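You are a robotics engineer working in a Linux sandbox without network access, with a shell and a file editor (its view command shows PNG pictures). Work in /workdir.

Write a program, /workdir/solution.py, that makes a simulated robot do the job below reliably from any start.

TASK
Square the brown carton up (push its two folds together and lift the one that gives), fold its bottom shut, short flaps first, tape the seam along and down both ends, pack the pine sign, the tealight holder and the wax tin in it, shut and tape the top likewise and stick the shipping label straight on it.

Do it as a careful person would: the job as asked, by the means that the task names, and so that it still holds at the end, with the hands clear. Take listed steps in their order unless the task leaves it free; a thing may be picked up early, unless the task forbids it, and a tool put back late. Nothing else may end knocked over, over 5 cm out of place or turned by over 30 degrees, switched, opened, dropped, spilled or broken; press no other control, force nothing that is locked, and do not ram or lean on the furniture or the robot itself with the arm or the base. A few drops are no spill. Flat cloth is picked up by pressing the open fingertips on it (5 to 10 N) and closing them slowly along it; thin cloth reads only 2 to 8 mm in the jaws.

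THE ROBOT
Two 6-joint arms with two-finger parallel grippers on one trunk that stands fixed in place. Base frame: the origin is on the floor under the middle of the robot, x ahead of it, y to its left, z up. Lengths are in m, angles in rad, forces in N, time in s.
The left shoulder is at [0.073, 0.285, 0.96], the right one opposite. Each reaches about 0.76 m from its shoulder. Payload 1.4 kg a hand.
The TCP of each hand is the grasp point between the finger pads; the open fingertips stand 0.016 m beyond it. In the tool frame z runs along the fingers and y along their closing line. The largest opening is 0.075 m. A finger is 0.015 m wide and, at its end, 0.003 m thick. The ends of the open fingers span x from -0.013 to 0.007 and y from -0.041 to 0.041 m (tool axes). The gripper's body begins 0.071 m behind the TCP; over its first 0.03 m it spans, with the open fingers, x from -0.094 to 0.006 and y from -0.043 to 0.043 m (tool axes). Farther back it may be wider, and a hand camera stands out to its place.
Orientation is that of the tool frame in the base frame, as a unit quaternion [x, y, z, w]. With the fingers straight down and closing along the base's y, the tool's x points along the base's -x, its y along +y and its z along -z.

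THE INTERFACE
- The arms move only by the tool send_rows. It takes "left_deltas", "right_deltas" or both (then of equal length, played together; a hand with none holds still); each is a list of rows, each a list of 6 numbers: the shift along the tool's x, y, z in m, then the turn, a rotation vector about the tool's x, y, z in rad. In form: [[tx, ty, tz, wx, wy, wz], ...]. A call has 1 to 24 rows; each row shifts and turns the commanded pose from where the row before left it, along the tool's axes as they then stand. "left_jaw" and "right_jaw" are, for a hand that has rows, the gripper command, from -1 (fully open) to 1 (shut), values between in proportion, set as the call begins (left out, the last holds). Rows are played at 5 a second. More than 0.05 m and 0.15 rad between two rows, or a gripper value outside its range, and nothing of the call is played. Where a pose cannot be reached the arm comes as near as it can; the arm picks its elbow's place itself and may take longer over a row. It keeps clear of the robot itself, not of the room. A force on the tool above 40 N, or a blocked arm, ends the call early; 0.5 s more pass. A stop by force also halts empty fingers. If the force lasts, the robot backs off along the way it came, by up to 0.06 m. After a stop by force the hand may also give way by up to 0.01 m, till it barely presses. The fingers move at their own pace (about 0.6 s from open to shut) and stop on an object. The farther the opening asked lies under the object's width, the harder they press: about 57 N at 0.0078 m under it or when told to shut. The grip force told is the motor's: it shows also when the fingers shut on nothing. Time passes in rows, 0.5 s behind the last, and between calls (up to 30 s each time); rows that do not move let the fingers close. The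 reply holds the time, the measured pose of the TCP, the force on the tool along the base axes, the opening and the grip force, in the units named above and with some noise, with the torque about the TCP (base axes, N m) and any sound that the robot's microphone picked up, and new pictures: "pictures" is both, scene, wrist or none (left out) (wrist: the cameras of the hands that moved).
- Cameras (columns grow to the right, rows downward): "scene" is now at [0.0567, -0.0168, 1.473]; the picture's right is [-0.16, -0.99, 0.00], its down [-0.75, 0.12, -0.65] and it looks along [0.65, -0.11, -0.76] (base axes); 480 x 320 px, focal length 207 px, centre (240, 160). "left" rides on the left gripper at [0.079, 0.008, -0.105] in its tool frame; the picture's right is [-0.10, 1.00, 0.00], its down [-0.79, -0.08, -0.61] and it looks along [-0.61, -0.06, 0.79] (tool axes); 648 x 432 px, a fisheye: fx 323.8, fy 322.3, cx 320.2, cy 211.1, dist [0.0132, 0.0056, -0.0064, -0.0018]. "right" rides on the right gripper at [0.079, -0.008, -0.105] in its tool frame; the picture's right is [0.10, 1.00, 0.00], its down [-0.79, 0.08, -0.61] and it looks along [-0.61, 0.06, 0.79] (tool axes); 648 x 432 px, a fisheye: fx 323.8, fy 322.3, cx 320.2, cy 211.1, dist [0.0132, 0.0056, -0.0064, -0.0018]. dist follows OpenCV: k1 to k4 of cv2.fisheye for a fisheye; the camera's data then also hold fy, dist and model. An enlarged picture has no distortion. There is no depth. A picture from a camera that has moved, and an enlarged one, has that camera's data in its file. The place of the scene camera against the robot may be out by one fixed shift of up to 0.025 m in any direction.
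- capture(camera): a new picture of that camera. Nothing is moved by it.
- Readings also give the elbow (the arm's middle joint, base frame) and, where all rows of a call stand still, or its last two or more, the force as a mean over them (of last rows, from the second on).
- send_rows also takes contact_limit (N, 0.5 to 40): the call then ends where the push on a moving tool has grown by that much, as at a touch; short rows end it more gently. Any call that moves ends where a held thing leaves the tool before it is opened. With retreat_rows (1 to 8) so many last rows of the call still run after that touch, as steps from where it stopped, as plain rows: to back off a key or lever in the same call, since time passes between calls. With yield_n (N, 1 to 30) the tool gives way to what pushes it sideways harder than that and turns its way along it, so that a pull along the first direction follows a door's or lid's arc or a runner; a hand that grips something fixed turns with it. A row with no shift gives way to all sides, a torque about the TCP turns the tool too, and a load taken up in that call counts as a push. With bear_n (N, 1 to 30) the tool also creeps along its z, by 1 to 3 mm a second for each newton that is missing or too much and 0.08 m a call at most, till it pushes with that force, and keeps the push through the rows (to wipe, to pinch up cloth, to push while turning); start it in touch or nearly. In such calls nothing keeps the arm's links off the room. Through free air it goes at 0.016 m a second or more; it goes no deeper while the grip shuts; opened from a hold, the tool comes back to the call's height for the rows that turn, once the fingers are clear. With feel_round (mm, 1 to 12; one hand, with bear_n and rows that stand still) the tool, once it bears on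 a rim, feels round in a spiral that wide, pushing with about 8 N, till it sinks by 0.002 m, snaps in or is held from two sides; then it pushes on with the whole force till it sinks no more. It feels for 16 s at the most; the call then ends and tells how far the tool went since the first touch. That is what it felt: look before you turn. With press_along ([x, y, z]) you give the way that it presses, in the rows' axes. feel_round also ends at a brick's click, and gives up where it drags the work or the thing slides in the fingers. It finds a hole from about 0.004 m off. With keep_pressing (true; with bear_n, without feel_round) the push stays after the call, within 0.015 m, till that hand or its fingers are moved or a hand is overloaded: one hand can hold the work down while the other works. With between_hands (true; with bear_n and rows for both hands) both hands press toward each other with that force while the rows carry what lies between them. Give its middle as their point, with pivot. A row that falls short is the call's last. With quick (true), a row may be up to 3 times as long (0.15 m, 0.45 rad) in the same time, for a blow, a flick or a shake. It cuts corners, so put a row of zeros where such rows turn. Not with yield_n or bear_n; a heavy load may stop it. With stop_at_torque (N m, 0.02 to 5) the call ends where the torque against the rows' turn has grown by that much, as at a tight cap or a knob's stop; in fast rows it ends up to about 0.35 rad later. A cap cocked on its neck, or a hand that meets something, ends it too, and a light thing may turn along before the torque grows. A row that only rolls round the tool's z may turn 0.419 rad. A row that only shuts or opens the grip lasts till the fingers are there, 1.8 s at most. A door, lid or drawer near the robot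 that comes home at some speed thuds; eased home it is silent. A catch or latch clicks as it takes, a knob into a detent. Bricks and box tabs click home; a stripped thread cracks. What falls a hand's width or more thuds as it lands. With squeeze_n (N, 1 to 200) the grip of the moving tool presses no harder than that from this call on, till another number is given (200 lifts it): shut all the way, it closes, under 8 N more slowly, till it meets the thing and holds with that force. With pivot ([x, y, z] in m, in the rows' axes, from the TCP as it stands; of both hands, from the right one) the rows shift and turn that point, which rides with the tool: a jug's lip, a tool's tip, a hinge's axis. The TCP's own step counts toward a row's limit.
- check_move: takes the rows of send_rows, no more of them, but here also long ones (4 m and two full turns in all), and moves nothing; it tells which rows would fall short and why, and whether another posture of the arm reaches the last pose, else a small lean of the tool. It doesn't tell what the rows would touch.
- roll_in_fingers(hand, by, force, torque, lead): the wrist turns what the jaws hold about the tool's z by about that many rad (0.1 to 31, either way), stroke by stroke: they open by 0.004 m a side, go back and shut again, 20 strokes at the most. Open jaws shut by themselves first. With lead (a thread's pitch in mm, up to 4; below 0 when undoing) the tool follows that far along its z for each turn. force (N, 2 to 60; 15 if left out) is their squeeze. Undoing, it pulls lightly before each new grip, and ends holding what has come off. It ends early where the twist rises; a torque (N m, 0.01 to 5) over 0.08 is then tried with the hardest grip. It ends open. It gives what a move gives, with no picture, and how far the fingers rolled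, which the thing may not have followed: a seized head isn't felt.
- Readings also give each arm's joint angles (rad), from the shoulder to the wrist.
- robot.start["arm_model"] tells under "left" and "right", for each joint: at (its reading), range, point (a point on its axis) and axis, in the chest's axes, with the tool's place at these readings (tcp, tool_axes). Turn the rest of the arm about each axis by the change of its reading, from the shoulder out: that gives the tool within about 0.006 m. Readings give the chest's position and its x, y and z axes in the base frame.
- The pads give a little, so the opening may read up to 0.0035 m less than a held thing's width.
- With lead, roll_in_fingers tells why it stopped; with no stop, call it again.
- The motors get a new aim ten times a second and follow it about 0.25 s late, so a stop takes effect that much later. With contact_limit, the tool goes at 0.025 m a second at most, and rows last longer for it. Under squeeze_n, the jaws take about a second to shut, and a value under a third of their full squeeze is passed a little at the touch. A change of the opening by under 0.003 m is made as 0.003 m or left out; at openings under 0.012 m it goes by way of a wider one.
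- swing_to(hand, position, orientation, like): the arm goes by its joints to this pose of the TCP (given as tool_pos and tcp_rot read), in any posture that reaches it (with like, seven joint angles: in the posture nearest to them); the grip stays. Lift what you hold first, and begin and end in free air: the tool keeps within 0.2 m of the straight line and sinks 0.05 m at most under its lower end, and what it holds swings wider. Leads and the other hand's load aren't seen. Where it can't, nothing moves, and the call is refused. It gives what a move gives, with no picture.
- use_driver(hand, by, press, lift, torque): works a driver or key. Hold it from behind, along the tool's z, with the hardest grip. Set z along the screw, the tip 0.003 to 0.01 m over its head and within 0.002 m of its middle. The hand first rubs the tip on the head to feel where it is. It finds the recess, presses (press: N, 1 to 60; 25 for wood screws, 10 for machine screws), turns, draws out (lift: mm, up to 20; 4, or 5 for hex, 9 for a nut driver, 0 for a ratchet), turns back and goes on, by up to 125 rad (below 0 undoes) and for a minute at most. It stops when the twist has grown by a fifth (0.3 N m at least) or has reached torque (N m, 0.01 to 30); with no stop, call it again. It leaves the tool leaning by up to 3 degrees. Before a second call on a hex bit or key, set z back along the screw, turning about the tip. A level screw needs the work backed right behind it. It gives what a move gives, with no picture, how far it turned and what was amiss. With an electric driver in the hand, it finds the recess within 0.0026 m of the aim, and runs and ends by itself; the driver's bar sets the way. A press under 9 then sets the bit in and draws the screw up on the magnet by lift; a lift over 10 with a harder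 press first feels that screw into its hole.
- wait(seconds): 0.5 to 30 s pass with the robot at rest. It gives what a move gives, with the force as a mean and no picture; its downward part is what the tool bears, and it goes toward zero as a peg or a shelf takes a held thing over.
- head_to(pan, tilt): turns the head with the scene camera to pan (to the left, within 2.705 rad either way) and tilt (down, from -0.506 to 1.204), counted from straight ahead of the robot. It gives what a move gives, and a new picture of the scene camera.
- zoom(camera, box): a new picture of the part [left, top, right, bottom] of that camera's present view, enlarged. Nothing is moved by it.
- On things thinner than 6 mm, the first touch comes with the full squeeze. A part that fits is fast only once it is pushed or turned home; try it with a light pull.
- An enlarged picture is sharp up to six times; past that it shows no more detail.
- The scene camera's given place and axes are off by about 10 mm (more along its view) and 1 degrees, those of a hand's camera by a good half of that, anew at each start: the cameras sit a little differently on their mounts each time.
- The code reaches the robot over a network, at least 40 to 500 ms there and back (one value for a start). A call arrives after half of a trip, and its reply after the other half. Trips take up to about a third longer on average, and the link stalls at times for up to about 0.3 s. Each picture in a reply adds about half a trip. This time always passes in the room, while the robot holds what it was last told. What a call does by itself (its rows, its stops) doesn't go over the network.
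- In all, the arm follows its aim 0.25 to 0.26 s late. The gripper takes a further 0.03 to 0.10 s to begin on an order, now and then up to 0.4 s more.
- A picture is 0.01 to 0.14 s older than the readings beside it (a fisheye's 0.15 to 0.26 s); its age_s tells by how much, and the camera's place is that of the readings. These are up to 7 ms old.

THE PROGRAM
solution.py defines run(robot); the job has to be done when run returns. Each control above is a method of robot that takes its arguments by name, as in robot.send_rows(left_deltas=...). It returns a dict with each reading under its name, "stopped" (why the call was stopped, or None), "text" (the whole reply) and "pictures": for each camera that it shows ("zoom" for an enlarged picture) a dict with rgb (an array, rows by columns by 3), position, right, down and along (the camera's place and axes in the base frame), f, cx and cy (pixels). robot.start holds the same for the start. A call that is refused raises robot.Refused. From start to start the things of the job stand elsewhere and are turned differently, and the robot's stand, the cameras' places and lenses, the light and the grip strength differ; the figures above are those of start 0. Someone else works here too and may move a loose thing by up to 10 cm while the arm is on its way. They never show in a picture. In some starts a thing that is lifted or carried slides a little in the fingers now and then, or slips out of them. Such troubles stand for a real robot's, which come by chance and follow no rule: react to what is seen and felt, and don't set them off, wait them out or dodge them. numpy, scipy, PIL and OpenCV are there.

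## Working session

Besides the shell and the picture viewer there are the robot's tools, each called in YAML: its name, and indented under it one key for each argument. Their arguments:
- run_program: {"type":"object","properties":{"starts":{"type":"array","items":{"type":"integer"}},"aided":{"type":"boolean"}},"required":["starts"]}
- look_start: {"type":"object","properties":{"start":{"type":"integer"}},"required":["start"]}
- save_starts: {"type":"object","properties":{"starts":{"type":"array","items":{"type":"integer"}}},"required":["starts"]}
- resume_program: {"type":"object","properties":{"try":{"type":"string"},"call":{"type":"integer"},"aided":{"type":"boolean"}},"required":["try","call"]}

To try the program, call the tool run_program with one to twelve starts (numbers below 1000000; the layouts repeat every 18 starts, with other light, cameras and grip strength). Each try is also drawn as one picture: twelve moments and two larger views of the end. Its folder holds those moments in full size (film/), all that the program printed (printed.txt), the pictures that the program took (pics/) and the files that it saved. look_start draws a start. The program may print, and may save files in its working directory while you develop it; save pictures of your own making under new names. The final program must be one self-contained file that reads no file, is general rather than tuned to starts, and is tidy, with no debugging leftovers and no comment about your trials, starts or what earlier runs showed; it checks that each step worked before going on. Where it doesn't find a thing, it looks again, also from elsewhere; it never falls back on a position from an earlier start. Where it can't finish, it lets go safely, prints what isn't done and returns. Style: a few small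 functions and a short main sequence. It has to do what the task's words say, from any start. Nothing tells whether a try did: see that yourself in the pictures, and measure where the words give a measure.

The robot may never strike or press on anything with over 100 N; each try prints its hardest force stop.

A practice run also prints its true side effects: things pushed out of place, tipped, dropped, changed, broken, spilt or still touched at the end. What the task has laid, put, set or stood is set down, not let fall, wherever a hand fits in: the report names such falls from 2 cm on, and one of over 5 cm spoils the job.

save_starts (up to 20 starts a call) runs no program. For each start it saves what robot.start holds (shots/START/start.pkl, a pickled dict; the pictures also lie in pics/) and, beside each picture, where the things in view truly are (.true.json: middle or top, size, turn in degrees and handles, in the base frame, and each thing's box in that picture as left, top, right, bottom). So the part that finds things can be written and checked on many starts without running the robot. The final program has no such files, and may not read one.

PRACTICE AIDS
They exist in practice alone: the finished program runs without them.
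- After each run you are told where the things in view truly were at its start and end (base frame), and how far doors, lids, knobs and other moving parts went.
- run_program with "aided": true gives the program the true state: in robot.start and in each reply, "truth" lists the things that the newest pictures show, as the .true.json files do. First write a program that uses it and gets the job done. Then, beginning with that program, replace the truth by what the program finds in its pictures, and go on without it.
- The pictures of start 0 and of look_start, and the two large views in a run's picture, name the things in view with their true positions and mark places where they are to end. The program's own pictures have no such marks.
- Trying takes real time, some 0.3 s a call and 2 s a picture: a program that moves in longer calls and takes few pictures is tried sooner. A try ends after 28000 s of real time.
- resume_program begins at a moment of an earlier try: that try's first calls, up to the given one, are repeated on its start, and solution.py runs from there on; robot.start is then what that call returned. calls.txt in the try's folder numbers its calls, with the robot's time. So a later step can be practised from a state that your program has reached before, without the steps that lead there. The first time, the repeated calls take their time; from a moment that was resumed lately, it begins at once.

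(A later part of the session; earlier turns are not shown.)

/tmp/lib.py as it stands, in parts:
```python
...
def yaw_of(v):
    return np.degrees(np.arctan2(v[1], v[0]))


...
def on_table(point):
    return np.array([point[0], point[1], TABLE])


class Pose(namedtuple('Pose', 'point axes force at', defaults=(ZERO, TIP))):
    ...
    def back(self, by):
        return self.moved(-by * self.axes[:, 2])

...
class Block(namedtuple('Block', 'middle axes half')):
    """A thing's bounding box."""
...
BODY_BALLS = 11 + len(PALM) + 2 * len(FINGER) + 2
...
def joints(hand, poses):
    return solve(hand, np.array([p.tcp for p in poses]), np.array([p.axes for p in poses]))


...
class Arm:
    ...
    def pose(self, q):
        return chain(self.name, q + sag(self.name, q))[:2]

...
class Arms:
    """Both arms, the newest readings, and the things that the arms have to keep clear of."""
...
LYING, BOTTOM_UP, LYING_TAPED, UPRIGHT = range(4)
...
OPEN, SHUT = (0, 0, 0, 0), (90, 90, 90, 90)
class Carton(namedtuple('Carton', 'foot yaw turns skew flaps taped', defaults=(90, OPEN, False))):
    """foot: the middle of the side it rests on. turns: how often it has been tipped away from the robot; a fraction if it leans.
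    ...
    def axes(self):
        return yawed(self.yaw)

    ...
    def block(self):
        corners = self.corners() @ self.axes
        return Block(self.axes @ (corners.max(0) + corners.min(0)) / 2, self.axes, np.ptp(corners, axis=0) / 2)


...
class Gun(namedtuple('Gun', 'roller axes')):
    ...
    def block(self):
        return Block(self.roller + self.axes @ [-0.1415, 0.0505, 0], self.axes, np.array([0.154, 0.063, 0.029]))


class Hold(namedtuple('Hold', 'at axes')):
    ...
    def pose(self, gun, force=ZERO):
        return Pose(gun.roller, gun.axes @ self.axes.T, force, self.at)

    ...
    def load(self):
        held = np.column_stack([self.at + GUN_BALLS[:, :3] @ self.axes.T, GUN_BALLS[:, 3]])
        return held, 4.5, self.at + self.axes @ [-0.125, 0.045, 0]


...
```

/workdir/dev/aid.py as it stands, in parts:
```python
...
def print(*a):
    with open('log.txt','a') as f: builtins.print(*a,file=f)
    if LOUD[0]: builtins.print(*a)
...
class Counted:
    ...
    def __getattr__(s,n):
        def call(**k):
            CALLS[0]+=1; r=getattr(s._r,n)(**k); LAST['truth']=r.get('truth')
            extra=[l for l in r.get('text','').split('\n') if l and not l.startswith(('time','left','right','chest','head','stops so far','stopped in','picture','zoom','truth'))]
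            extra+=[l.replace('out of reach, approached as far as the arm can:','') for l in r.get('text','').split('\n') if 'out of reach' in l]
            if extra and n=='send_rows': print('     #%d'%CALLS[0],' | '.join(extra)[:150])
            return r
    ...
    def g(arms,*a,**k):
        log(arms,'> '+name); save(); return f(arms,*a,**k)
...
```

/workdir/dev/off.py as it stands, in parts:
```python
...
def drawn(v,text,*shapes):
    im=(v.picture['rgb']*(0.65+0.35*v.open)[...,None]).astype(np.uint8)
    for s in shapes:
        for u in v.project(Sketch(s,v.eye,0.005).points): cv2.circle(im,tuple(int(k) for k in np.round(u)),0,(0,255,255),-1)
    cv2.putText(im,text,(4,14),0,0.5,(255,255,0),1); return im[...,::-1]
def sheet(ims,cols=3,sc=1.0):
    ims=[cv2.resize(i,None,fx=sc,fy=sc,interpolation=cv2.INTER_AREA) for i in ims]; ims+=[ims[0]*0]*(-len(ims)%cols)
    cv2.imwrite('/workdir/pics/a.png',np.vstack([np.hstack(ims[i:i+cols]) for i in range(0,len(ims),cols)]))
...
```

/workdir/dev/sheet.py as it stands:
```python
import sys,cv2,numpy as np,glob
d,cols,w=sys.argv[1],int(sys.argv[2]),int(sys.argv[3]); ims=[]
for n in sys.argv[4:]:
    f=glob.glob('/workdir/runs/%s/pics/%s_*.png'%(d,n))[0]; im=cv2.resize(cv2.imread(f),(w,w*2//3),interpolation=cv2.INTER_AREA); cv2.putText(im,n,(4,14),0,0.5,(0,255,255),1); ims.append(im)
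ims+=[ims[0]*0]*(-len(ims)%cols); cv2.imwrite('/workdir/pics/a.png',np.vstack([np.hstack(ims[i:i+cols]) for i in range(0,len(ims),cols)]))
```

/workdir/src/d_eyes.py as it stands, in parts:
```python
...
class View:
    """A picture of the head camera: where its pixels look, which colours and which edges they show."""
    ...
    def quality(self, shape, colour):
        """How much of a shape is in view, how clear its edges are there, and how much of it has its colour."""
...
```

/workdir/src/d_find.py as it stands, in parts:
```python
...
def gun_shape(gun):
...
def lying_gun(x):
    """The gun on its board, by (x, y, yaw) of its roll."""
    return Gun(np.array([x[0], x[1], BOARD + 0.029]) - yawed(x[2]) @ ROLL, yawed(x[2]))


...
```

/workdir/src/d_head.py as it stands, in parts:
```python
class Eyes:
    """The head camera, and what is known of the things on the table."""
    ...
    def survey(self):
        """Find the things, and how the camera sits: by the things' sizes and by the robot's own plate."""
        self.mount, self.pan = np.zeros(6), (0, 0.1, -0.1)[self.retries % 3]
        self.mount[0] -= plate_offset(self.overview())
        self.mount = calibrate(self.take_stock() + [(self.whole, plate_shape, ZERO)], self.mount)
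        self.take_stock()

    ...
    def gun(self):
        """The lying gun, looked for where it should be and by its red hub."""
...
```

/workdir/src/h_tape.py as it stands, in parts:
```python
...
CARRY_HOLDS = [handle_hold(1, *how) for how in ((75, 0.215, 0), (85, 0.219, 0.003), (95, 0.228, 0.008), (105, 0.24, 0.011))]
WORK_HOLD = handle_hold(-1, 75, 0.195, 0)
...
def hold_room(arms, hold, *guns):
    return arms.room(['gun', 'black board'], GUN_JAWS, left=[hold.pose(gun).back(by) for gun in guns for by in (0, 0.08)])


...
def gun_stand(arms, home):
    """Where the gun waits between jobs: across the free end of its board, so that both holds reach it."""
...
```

```bash
cd /workdir && python3 dev/sheet.py 251_start2023 4 400 310 311 313 318 328 334 345 347 349 359 375 377 384 390 401 404 && cp pics/a.png pics/b.png; sed -n 255,286p runs/251_start2023/calls.txt | sed 's/send_rows/r/' | tr '\n' ';'; sed -n 120,200p dev/aid.py; cat dev/b.sh
```

```text
255 482.2 s r;256 483.5 s r;257 486.2 s r;258 488.8 s r;259 488.9 s zoom;260 494.9 s r;261 497.8 s r;262 498.0 s zoom;263 499.9 s r;264 500.1 s zoom;265 501.7 s r;266 503.7 s r;267 505.0 s r;268 506.3 s r;269 506.5 s zoom;270 507.0 s zoom;271 511.3 s r;272 511.5 s zoom;273 513.7 s r;274 515.6 s r;275 516.9 s r;276 518.2 s r;277 518.4 s zoom;278 522.8 s r;279 524.3 s r;280 526.0 s r;281 527.7 s r;282 528.6 s swing_to;283 529.6 s swing_to;284 535.1 s r;285 536.0 s r;286 537.2 s head_to;    if name in TRACE and SPLIT and n>SPLIT:
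        for i in range(0,n,SPLIT): traced_move(s,name,*a,**{**k,'rest':k.get('rest',0) if i+SPLIT>=n else 0,**{h:k[h][i:i+SPLIT] for h in SIDE if h in k}})
    else: traced_move(s,name,*a,**k)
def traced_move(s,name,*a,**k):
    _move(s,*a,**k)
    if name in TRACE:
        hands=[h for h in SIDE if h in k]; text=' '.join('%s%s%s'%(h[0].upper(),fmt(1000*s.lag(h)),'F'+fmt(s.reply[h+'_force']) if FORCES else '') for h in hands); th={}
        for h in ([h for h in hands if ONLY in (None,h)] if SHOW=='wrist' else [SHOW] if SHOW in ('zoom','left','right') else []):
            if h=='zoom': v=EYE[0].look(np.mean([s.aim(h).point for h in hands],0),0.16); im=v.picture['rgb'].copy()
            else: r=s.robot.capture(camera=h); im=cv2.resize(r['pictures'][h]['rgb'][CROP],(480,320),interpolation=cv2.INTER_CUBIC); im=(255*(im/255)**0.7).astype(np.uint8)
            th.update({t['name']:t for t in LAST['truth'] or []})
            cv2.putText(im,'%d %s %s'%(CALLS[0],name,h),(4,14),0,0.5,(255,255,0),1); cv2.imwrite('o_%04d.jpg'%CALLS[0],im[...,::-1])
        if sum('wall' in n or 'flap' in n for n in th)>=2:
            t,off=true_carton(th,EYE[0].box); text+=' T '+show_box(t)+(' OFF %.0f %.0f %.3f'%off if max(abs(off[0]),abs(off[1]),500*abs(off[2]))>2.5 else '')
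            if LOCAL:
                o,K,_=carton_fit(th); text+=' in '+' '.join(fmt(1000*K.T@(s.where(h)-o))+fmt(100*K.T@s.reading(h)[1][:,2]) for h in hands)
            elif t.turns==0: text+=''.join(' %s%.0f'%(''.join(w[0] for w in n.split()[2:4]),v['now']) for n,v in th.items() if 'flap' in n and abs(v['now'])>1)
        if 'red tape gun' in th and len(s.arm['left'].held):
            b=EYE[0].box; g0=MORE.get('hold',WORK_HOLD).gun(*s.reading('left')); g=true_gun(th['red tape gun'],g0.axes)
            text+=' G%s rot%s apart %.0f'%(fmt(1000*(g.roller-b.top)@b.axes),fmt(np.degrees(Rot.from_matrix(g.axes@g0.axes.T).as_rotvec())@b.axes),1000*apart(s.body('left'),s.body('right')))
        log(s,' .%s %s'%(name[:5],text))
Arms.move=move; EYE=[]
_play=Arms.play
def play(s,aims,jaws):
    import sys; n=_play(s,aims,jaws)
    for h in aims[0]:
        p,R=s.arm[h].command; tcp,A,_=chain(h,s.angles(h),AS_TOLD)
        if norm(p-tcp)>0.032 or norm(s.reply[h+'_force'])>15+norm(s.aim(h).force):
            with open('defl.txt','a') as f: builtins.print(CALLS[0],sys._getframe(4).f_code.co_name,h,'%.0f %.2f %.1f %.1f'%(1000*norm(p-tcp),Rot.from_matrix(R.T@A).magnitude(),norm(s.aim(h).force),norm(s.reply[h+'_force'])),(solve(h,p,R,AS_TOLD)[0]-s.angles(h)).round(2),file=f)
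    return n
Arms.play=play
_route=Arms.route
def route(s,hand,goal,other,ignore):
    q=_route(s,hand,goal,other,ignore); b=s.arm[hand].balls(q); g=np.minimum(s.clearance(b,ignore),apart(b,other))
    if g.min()<min(0.012,g[0]-0.004,g[-1]-0.004): print('     #%d ROUTE'%CALLS[0],hand,np.round(1000*g[::2]).astype(int))
    return q
Arms.route=route
_row=Arm.row
def row(s,aim):
    q,m=joints(s.name,[aim])
    if m[0]<-0.03 and CALLS[0]!=getattr(s,'warned',None): s.warned=CALLS[0]; print('     #%d REACH'%CALLS[0],s.name,aim.point,q[0].round(1),m.round(2))
    return _row(s,aim)
Arm.row=row

STEP=[0]
def save(name=None):
    e=EYE[0]; a=e.arms
    if e.whole is None: return
    st=dict(e={k:(tuple(v) if isinstance(v,tuple) else v) for k,v in e.__dict__.items() if k in('mount','box','site','table_edge','lying_gun','label_side','pan','lifted')},whole=e.whole.picture,
        things={k:tuple(t) for k,t in a.things.items()},arm={h:{k:(tuple(v) if k in ('aim','origin') and v is not None else v) for k,v in a.arm[h].__dict__.items()} for h in SIDE},calls=CALLS[0],time=a.reply['time'],at=np.r_[a.reading('left')[0],a.reading('right')[0]],
        more={k:tuple(v) for k,v in e.gun_places.items()},step=STEP[0],faults=dict(FAULTS),q=np.r_[a.angles('left'),a.angles('right')])
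    pickle.dump(st,open('s_%d.pkl'%CALLS[0],'wb'))
    if name: log(a,'saved '+name)
MORE={}
def restore(run):
    import glob; p=np.r_[EYE[0].arms.angles('left'),EYE[0].arms.angles('right')]
    st=min((pickle.load(open(f,'rb')) for f in glob.glob('/workdir/runs/%s/s_*.pkl'%(run if '_' in run else run+'_*'))),key=lambda st:0.01*abs(st.get('time',0)-EYE[0].arms.reply['time'])+0.3*norm(st['q']-p)); FAULTS.update(st['faults']); e=EYE[0]; a=e.arms; e.__dict__.update(st['e']); e.box=Carton(*e.box); e.lying_gun=Gun(*e.lying_gun); e.whole=View(st['whole'],e.mount)
    a.things.update({k:Block(*t) for k,t in st['things'].items()}); CALLS[0]=st['calls']; e.gun_places={k:Gun(*v) for k,v in st['more'].items()}; STEP[0]=st.get('step',0)
    if abs(st['time']-a.reply['time'])>0.6: print('RESTORE MISMATCH',st['time'],a.reply['time'])
    for h in SIDE: a.arm[h].__dict__.update(st['arm'][h]); a.arm[h].aim=Pose(*a.arm[h].aim); a.arm[h].origin=a.arm[h].origin and Pose(*a.arm[h].origin)
def run(robot):
    import traceback
    robot=Counted(robot); arms=Arms(robot)
    EYE.append(EYES(robot,arms))
    try: main(arms,EYE[0])
    except Trouble as e: say('#%d TROUBLE %s'%(CALLS[0],e))
    except Exception: say(traceback.format_exc()[-700:])
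    robot.head_to(pan=2.5,tilt=-0.4)
EYES=DevEyes

def peek(arms,hand,eye,target,name='peek'):
    """wrist camera at eye looking at target"""
    c=np.array([0.079,0,-0.105]); v=unit(np.array([-0.61,0,0.79])); C=frame(v,np.array([0.79,0,0.61])); best_=None
    for spin in range(0,360,20):
        R=frame(target-eye,UP+0.01*AHEAD)@yawed(spin)@C.T; p=Pose(eye,R,ZERO,c); r=arms.room(opening=0,**{hand:[p]})
        if best_ is None or r>best_[0]: best_=r,p
    if best_[0]<0: print('peek no room',best_[0]); return
    arms.travel(opening=0,**{hand:best_[1]}); im=arms.robot.capture(camera=hand)['pictures'][hand]['rgb']; im=cv2.resize(im[56:376,84:564],(480,320)); im=(255*(im/255)**0.7).astype(np.uint8)
    cv2.putText(im,'%d %s %s'%(CALLS[0],name,hand),(4,14),0,0.5,(255,255,0),1); cv2.imwrite('o_%04d.jpg'%CALLS[0],im[...,::-1])
def ends(arms,eyes):
    b=eyes.box
cd /workdir; cat src/[a-c]*.py $(ls src/d_*.py 2>/dev/null) src/[e-y]*.py dev/aid.py dev/$1.py | sed 's/  # DEV /; /' > solution.py; python3 -m py_compile solution.py
```

View /workdir/pics/b.png

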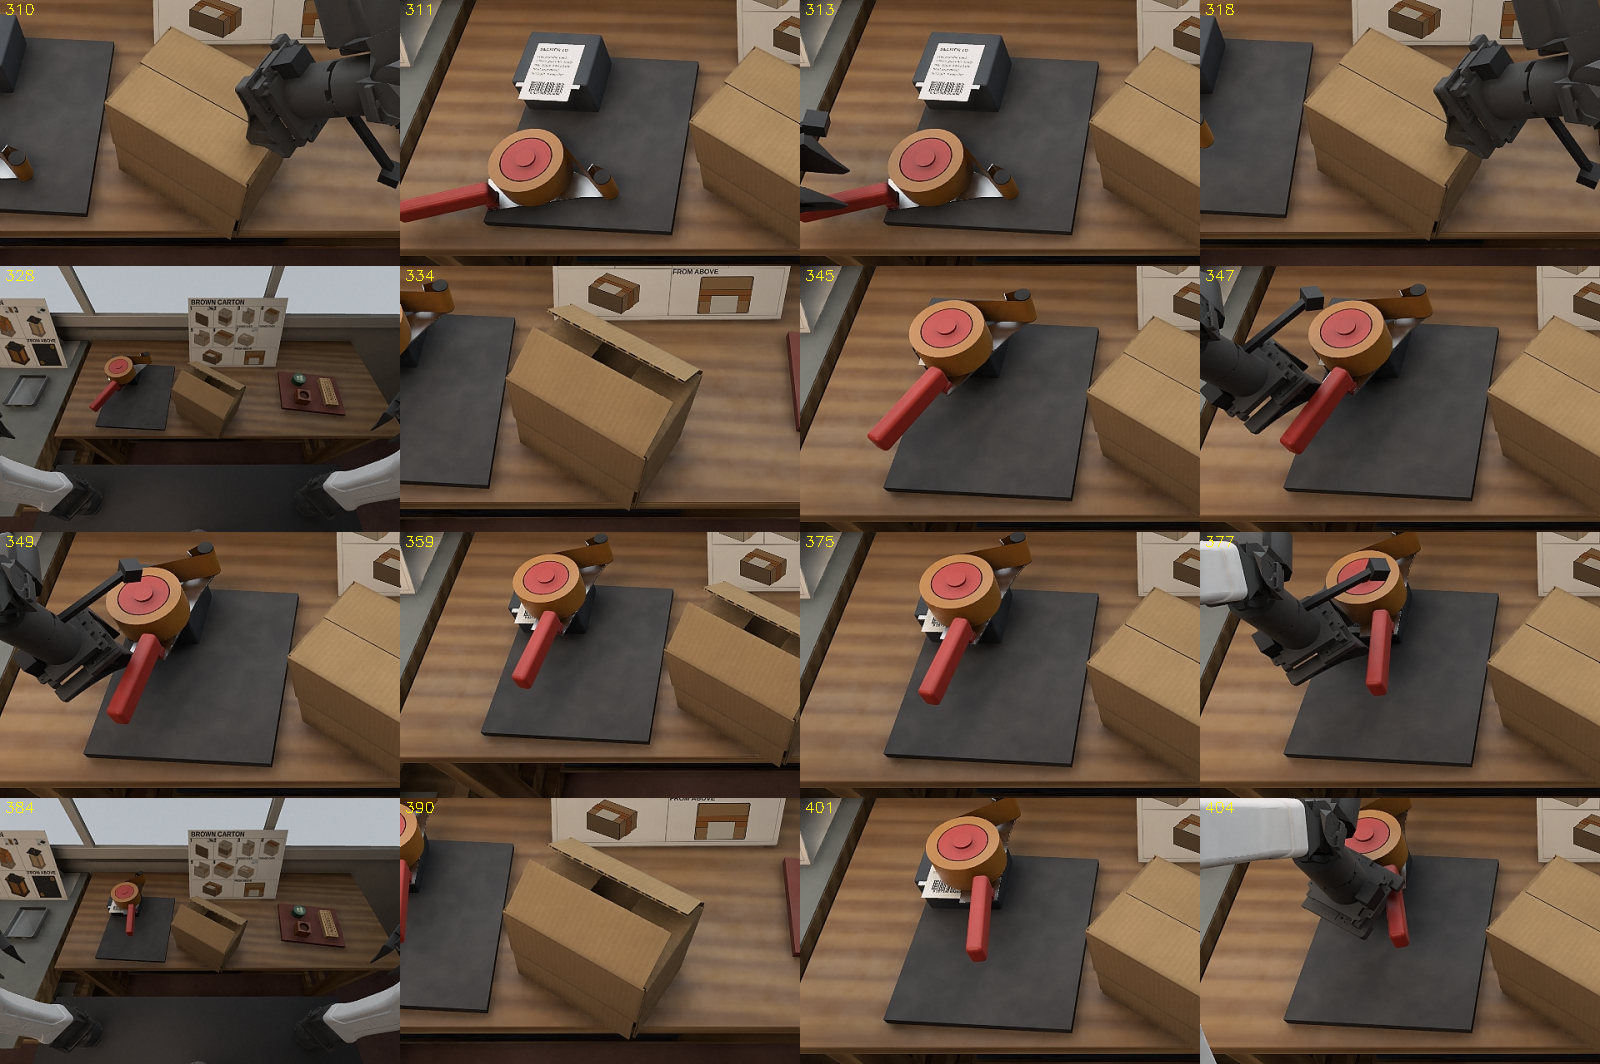

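```bash
cd /workdir && cat dev/off.py | head -50; ls runs/251_start2019/pics | head -30 | tr '\n' ' '; cat runs/251_start2019/pics/597_zoom.json; sed -n 1,58p src/d_find.py; sed -n 170,190p src/d_find.py; grep -n "^TABLE\|^BOARD\|BLACK_BOARD =\|def feeder\|def leaflet" -A3 src/c_things.py src/a_geometry.py src/d_find.py | head -50
```

```text
# offline helpers: exec(open('dev/off.py').read())
import glob,pickle,sys
exec(''.join(open(f).read() for f in sorted(glob.glob('/workdir/src/[a-y]*.py'))+['/workdir/dev/aid.py']).replace('  # DEV ','; '))
def records(run):
    f=open(min(glob.glob('/workdir/runs/%s*/data.pkl'%run),key=len),'rb'); whole=None
    while True:
        try: d=pickle.load(f)
        except EOFError: return
        if d['whole'] is not None: whole=View(d['whole'],d['mount'])
        whole.remount(d['mount']); d['pic']['rgb']=cv2.imdecode(d['pic']['rgb'],1); d['w']=whole
        d['view']=lambda d=d:View(d['pic'],d['mount'],d['w'],d['hidden']); d['th']={t['name']:t for t in d['truth'] or []}
        yield d
def drawn(v,text,*shapes):
    im=(v.picture['rgb']*(0.65+0.35*v.open)[...,None]).astype(np.uint8)
    for s in shapes:
        for u in v.project(Sketch(s,v.eye,0.005).points): cv2.circle(im,tuple(int(k) for k in np.round(u)),0,(0,255,255),-1)
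    cv2.putText(im,text,(4,14),0,0.5,(255,255,0),1); return im[...,::-1]
def sheet(ims,cols=3,sc=1.0):
    ims=[cv2.resize(i,None,fx=sc,fy=sc,interpolation=cv2.INTER_AREA) for i in ims]; ims+=[ims[0]*0]*(-len(ims)%cols)
    cv2.imwrite('/workdir/pics/a.png',np.vstack([np.hstack(ims[i:i+cols]) for i in range(0,len(ims),cols)]))
LOUD[0]=True; print=builtins.print
000_left.json 000_left.png 000_right.json 000_right.png 000_scene.json 000_scene.png 005_scene.json 005_scene.png 006_scene.json 006_scene.png 007_zoom.json 007_zoom.png 008_zoom.json 008_zoom.png 009_zoom.json 009_zoom.png 010_zoom.json 010_zoom.png 011_scene.json 011_scene.png 012_zoom.json 012_zoom.png 013_zoom.json 013_zoom.png 014_zoom.json 014_zoom.png 015_zoom.json 015_zoom.png 016_zoom.json 016_zoom.png {"position": [0.0455, 0.0, 1.4592], "right": [0.0001, -1.0, 0.0], "down": [-0.8406, -0.0001, -0.5417], "along": [0.5417, 0.0001, -0.8406], "f": 620.9, "cx": 543.3, "cy": 170.0, "age_s": 0.024}# ---------------------------------------------------------------- finding the things

BLACK_BOARD, RED_BOARD = (0.33, 0.28, 0.015), (0.2, 0.26, 0.015)
LABEL_HEIGHT = BOARD + 0.075
PLATE_EDGE = np.array([0.156, -0.25, 0.893])
COLOUR_AND_SWING = {'pine sign': ('wood', 90), 'tealight holder': ('walnut', 45), 'wax tin': ('green', 0)}
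# The pitches and rolls at which a good that has fallen may lie.
TUMBLES = ((0, 20), (0, 45), (0, 70), (0, 90), (10, 0), (12, 15), (12, -15))
# For each flap: the angles that it may have, and how much a degree off the expected one counts against a fit.
FLAP_ANGLES = 2 * [(range(-6, 97, 3), 0.0006)] + 2 * [(range(-45, 112, 3), 0.0012)]
MOUNT_SPREAD = 0.01


def standing(x, size, foot):
    return Block(np.array([x[0], x[1], foot + size[2] / 2]), yawed(x[2]), np.array(size) / 2)


def slab(size, foot):
    """The shape, by (x, y, yaw), of a block that stands at height foot."""
    return lambda x: solid(box_faces(standing(x, size, foot)))


def feeder(board, overhang=0.0):
    """The label feeder on the black board; the label overhangs it toward the robot."""
    return Block(board.middle + board.axes @ [0.096 - overhang / 2, 0.072, 0.045], board.axes, np.array([0.055 + overhang / 2, 0.06, 0.0375]))


def board_and_feeder(x):
    board = standing(x, BLACK_BOARD, TABLE)
    return solid(np.vstack([box_faces(board), box_faces(feeder(board))]))


def square(middle, axes, side):
    return np.array([(middle - axes @ [side / 2, side / 2, 0], side * axes[:, 0], side * axes[:, 1])])


def resting(x, size, foot):
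    """A block, by (x, y, yaw) and perhaps a pitch and a roll, whose lowest corner is at height foot."""
    pitch, roll = (*x[3:], 0, 0)[:2]
    axes, half = yawed(x[2]) @ turn(LEFT, pitch) @ turn(AHEAD, roll), np.array(size) / 2
    return Block(np.array([x[0], x[1], foot + np.abs(axes[2]) @ half]), axes, half)


def righted(block):
    """The same block, told so that its z points up the most."""
    quarters = best(lambda k: (block.axes @ turn(AHEAD, 90 * k))[2, 2], range(4))[0]
    return Block(block.middle, block.axes @ turn(AHEAD, 90 * quarters), block.half[[0, 2, 1]] if quarters % 2 else block.half)


def good_shape(name, foot):
    def shape(x):
        block = resting(x, GOODS[name], foot)
        height = 2 * block.half[2] * block.axes[:, 2]
        top = block.middle + height / 2
        if name == 'wax tin':
            rim = ring(top, block.axes, 0.028, 16)
            wall = np.concatenate([ring(top, block.axes, 0.027, 16), np.tile(-height, (16, 1, 1))], 1)
            return np.vstack([wall, square(top, block.axes, 0.039), square(top - height, block.axes, 0.039)]), np.vstack([rim, rim - [height, ZERO]])
    return carton_of(box, view.refine(shape, x, spread, (2, 2)))


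def fit_held_gun(view, gun, grip):
    """The gun near a guess, which is off mainly by a swing between the finger pads; its red hub leads the way."""
    def turned(x):
        spin = Rot.from_rotvec(gun.axes @ x[3:]).as_matrix()
        return Gun(grip + x[:3] + spin @ (gun.roller - grip), spin @ gun.axes)

    def fitted(swing):
        start = np.array([0, 0, 0, 0, swing, 0])
        x = start + spread * least_squares(lambda x: [*(view.project(turned(start + spread * x).hub) - hub), *x], np.zeros(6)).x
        return turned(view.refine(lambda x: gun_shape(turned(x)), x, spread, (6, 4, 3, 2)))

    spread = np.array([0.005, 0.005, 0.005, 0.02, 0.08, 0.02])
    hub = view.project(view.peak('red', gun.hub[2], 0.05, gun.hub, (0.05, 0.05)))
    return max(map(fitted, (0, -0.12, 0.12)), key=lambda gun: view.merit(gun_shape(gun), 'red'))


def plate_offset(view):
    """How far ahead of its place the edge of the robot's own plate seems to lie."""
src/a_geometry.py:19:TABLE = 0.74
src/a_geometry.py:20:BOARD = TABLE + 0.015
src/a_geometry.py-21-TIP = np.array([-0.003, 0.0, 0.016])
src/a_geometry.py-22-
src/a_geometry.py-23-
--
src/d_find.py:23:def feeder(board, overhang=0.0):
src/d_find.py-24-    """The label feeder on the black board; the label overhangs it toward the robot."""
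src/d_find.py-25-    return Block(board.middle + board.axes @ [0.096 - overhang / 2, 0.072, 0.045], board.axes, np.array([0.055 + overhang / 2, 0.06, 0.0375]))
src/d_find.py-26-
--
src/d_find.py:87:def leaflet(x):
src/d_find.py-88-    axes = yawed(x[2]) @ turn(LEFT, 30.5)
src/d_find.py-89-    return Block(on_table(x) + axes @ [0.1, 0, 0.154], axes, np.array([0.1, 0.211, 0.151]))
src/d_find.py-90-
--
src/d_find.py:92:def leaflet_shape(x):
src/d_find.py-93-    return NO_FACES, sides(box_faces(leaflet(x))[3:4])
src/d_find.py-94-
src/d_find.py-95-
```

```bash
cd /workdir && grep -n "^def fit" -A14 src/d_find.py | sed -n 1,40p; cat > dev/rp.py <<'E'
# replay of an unaided run's survey: exec(open('dev/rp.py').read())
exec(open('/workdir/dev/off.py').read())
import json
def pic(run,n):
    f=glob.glob('/workdir/runs/%s/pics/%03d_*.png'%(run,n))[0]; d=json.load(open(f[:-3]+'json')); d={k:np.array(v) if isinstance(v,list) else v for k,v in d.items()}; d['rgb']=cv2.imread(f)[...,::-1].copy(); return d
class Fake:
    def __init__(s,run): s.run=run; s.files=sorted(glob.glob('/workdir/runs/%s/pics/*.png'%run))[3:]; s.things={}
    def next(s,kind):
        while True:
            f=s.files.pop(0)
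            if kind in f: return {'pictures':{kind:pic(s.run,int(f.split('/')[-1][:3]))}}
    def head_to(s,**k): return s.next('scene')
    def zoom(s,**k): return s.next('zoom')
    def capture(s,**k): return s.next('scene')
    def body(s,h): return np.array([[0,0,-5,0.01]]*BODY_BALLS)
def surveyed(run):
    f=Fake(run); e=Eyes(f,f); e.gun=lambda: f.next('zoom'); e.survey(); del e.gun; return e
E
cat > dev/g1.py <<'E'
exec(open('/workdir/dev/rp.py').read())
ims=[]
for run,ns in (('251_start2019',(594,597,609,612)),('251_start2023',(311,345))):
    e=surveyed(run); print(e.mount,e.things['black board'].middle)
    pickle.dump((e.mount,{k:tuple(v) for k,v in e.things.items()},e.whole.picture),open('/tmp/%s.pkl'%run,'wb'))
    for n in ns:
        v=View(pic(run,n),e.mount,e.whole); e.look=lambda *a,**k:v
        try: g=e.gun()
        except Trouble: print(n,'no'); continue
        print(n,g.hub,yaw_of(g.axes[:,0]),v.quality(gun_shape(g),'red')); ims.append(drawn(v,str(n),gun_shape(g)))
sheet(ims,3,1.0)
E
python3 dev/g1.py
```

```text
113:def fit(view, shape, colour, guess, reach, swing):
114-    """(x, y, yaw) of a thing of a known shape and colour."""
115-    paint = view.paint(colour)
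116-    x = view.search(shape, np.array(guess, float), paint, reach, swing, max(0.004, reach / 8))[0]
117-    x = view.search(shape, x, paint, max(0.006, reach / 8), min(swing, 4), 0.003, 2)[0]
118-    return view.refine(shape, x, [0.01, 0.01, 3, 6, 6][:len(x)])
119-
120-
121-def over(board, point):
122-    return board.gap(on_table(point) + 0.005 * UP) < 0
123-
124-
125:def fit_good(view, name, board, guess, reach, fallen):
126-    """A good on its board or beside it, and its shape. One that has fallen may lie aslant or on its side."""
127-    def fitted(x, reach, swing):
128-        x = fit(view, good_shape(name, BOARD), colour, x, reach, swing)
129-        block = resting(x, GOODS[name], BOARD)
130-        foot = BOARD if over(board, block.middle - block.axes @ (block.half * np.clip(8 * block.axes[2], -1, 1))) else TABLE
131-        x = fit(view, good_shape(name, foot), colour, x, 0.016, min(swing, 5))
132-        return righted(resting(x, GOODS[name], foot)), good_shape(name, foot)(x)
133-
134-    colour, swing = COLOUR_AND_SWING[name]
135-    level, shape = fitted(guess, reach, swing)
136-    tumbled = [fitted([*level.middle[:2], 0, *tilt], 0.02, 180) for tilt in TUMBLES if fallen and view.quality(shape, colour)[2] > 0.25]
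137-    in_board = board.gap(level.middle + level.half * list(itertools.product(np.linspace(-0.9, 0.9, 7), (-0.7, 0.7), [-0.5])) @ level.axes.T).min() < 0
138-    return max([(level, shape), *tumbled], key=lambda found: view.merit(found[1], colour) * (1 if found[0] is not level else 0.8 if in_board else 1.5))
139-
--
141:def fit_carton(view, box, reach=0.024, swing=10, stiff=False):
142-    """The carton near a guess; a stiff one keeps its skew and its flaps."""
143-    shape, paint = carton_shape(box), view.paint('card')
144-
145-    def varied(x, index, values):
146-        return [np.concatenate([x[:index], [value], x[index + 1:]]) for value in values]
147-
148-    def sharpness(x):
149-        return view.match(Sketch(shape(x), view.eye), paint * (box.turns == LYING), 1)[0]
150-
151-    shears, folds = (box.turns in ways and not (stiff or box.taped) for ways in ((LYING, BOTTOM_UP), (BOTTOM_UP, UPRIGHT)))
152-    x = view.search(shape, carton_numbers(box), paint, reach, swing, 0.008 if reach < 0.05 else 0.012)[0]
[-0.012 -0.001 -0.     0.007  0.001  0.003] [0.502 0.419 0.747]
594 [0.412 0.508 0.81 ] -58.484432827070314 (np.float32(0.8995536), np.float32(0.27609628), np.float64(0.8431773527916533))
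597 [0.412 0.508 0.81 ] -58.484432827070314 (np.float32(0.8995536), np.float32(0.26548883), np.float64(0.8004727370335801))
609 [0.365 0.502 0.81 ] -99.46177109864075 (np.float32(0.872), np.float32(0.26427847), np.float64(0.7589580829644359))
612 [0.365 0.502 0.81 ] -99.55795099718229 (np.float32(0.872), np.float32(0.20515047), np.float64(0.458664002623811))
[-0.02   0.001  0.011 -0.007  0.02  -0.001] [0.496 0.265 0.747]
311 [0.415 0.348 0.81 ] -74.43343125131518 (np.float32(0.9694056), np.float32(0.2848425), np.float64(0.8694825245957546))
345 [0.594 0.356 0.81 ] -25.930258834991154 (np.float32(1.0), np.float32(0.18137312), np.float64(0.9584142765840171))
```

View /workdir/pics/a.png

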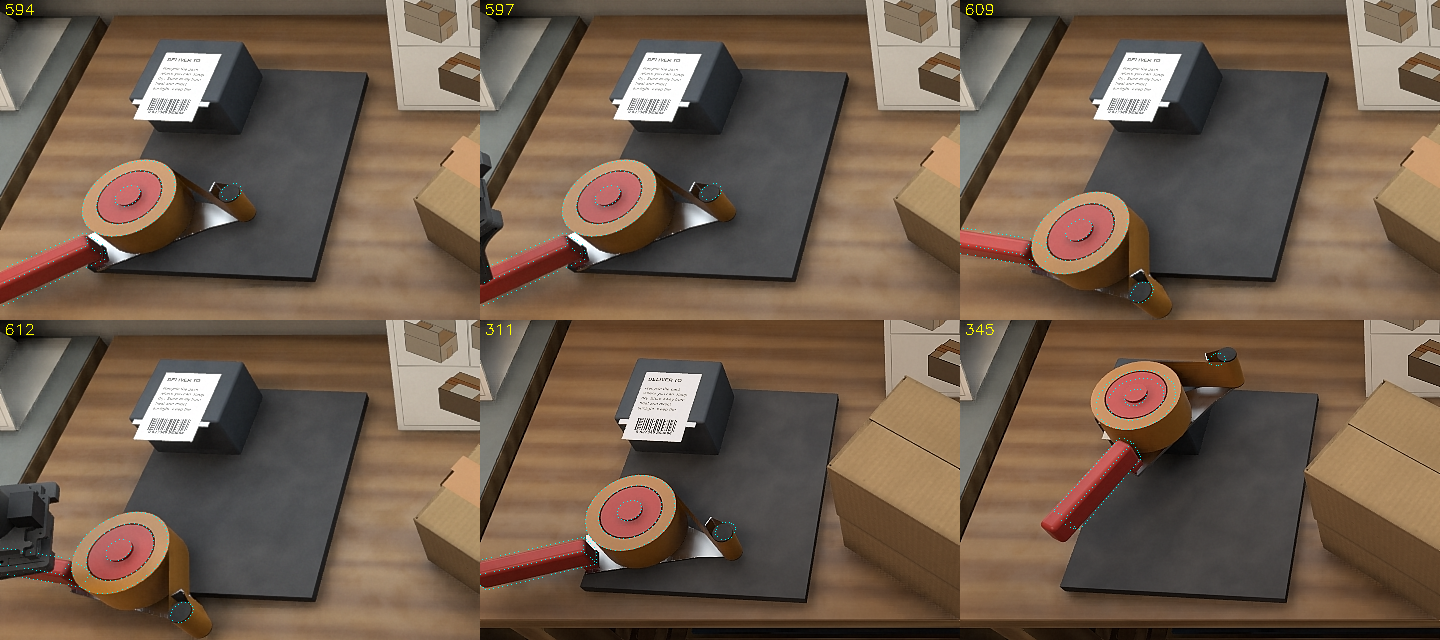

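```bash
cd /workdir && cat > dev/g2.py <<'E'
exec(open('/workdir/dev/rp.py').read())
mount,things,wp=pickle.load(open('/tmp/251_start2019.pkl','rb'))
class R: 
    start=pickle.load(open(glob.glob('/workdir/shots/*/start.pkl')[0],'rb'))
a=Arms(R); a.things.update({k:Block(*t) for k,t in things.items()})
for k in a.things: a.things[k]=a.things[k]._replace(middle=a.things[k].middle+[0,0.007,0])
a.things['carton']=Carton(on_table([0.394,0.035]),-35,UPRIGHT,90,SHUT).block()
f=Fake('251_start2019'); e=Eyes(f,f); e.survey(); home=e.lying_gun; home=home._replace(roller=home.roller+[0,0.007,0]); print('home',home.hub,yaw_of(home.axes[:,0]))
st=gun_stand(a,home); print('stand',st.hub,yaw_of(st.axes[:,0]))
for x in ([0.412,0.515,-58.5],[0.365,0.509,-99.5]):
    g=lying_gun(x)
    for h in CARRY_HOLDS+[WORK_HOLD]:
        q,m=joints('left',[h.pose(g),h.pose(g).back(0.07)]); print(x,'room %.3f home %.3f'%(hold_room(a,h,g),hold_room(a,h,home)),q[0].round(2),m.round(2))
E
python3 dev/g2.py; python3 - <<'E'
import json,glob
E
python3 dev/sheet.py 251_start2019 3 480 597 612 629 646 663 675; cat runs/251_start2019/printed.txt
```

```text
home [0.527 0.366 0.81 ] -2.9663638714228484
stand [0.421 0.52  0.81 ] -59.99999999999999
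[0.412, 0.515, -58.5] room 0.027 home 0.057 [ 0.82  0.71  1.66  0.85 -0.25  1.85] [0.21 0.17]
[0.412, 0.515, -58.5] room 0.044 home 0.057 [ 0.75  0.68  1.71  0.77 -0.09  1.78] [0.28 0.27]
[0.412, 0.515, -58.5] room 0.056 home 0.054 [0.7  0.66 1.75 0.72 0.09 1.73] [0.33 0.35]
[0.412, 0.515, -58.5] room 0.059 home 0.023 [0.67 0.67 1.78 0.66 0.26 1.69] [0.37 0.42]
[0.412, 0.515, -58.5] room 0.048 home -0.146 [ 0.96  0.84  1.53  0.89 -0.24 -1.14] [0.65 0.41]
[0.365, 0.509, -99.5] room -0.089 home 0.057 [ 0.82  0.87  1.37  1.12 -0.14  2.57] [-0.51 -0.53]
[0.365, 0.509, -99.5] room -0.079 home 0.057 [ 0.78  0.75  1.58  0.88 -0.05  2.52] [-0.46 -0.47]
[0.365, 0.509, -99.5] room -0.073 home 0.054 [0.76 0.67 1.73 0.67 0.05 2.49] [-0.44 -0.43]
[0.365, 0.509, -99.5] room -0.071 home 0.023 [0.73 0.63 1.86 0.44 0.16 2.49] [-0.43 -0.4 ]
[0.365, 0.509, -99.5] room -0.043 home -0.146 [ 0.89  1.17  0.89  1.32 -0.13 -0.5 ] [ 0.22 -0.19]
Trouble putting the tape gun back: the fingers do not get down round the handle
Trouble putting the tape gun back: the handle is not between the fingers
Trouble putting the tape gun back: the handle is not between the fingers
Trouble putting the tape gun back: the handle is not between the fingers
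Trouble putting the tape gun back: the handle is not between the fingers
Not done: putting the tape gun back; laying the label on; rubbing the label on.
```

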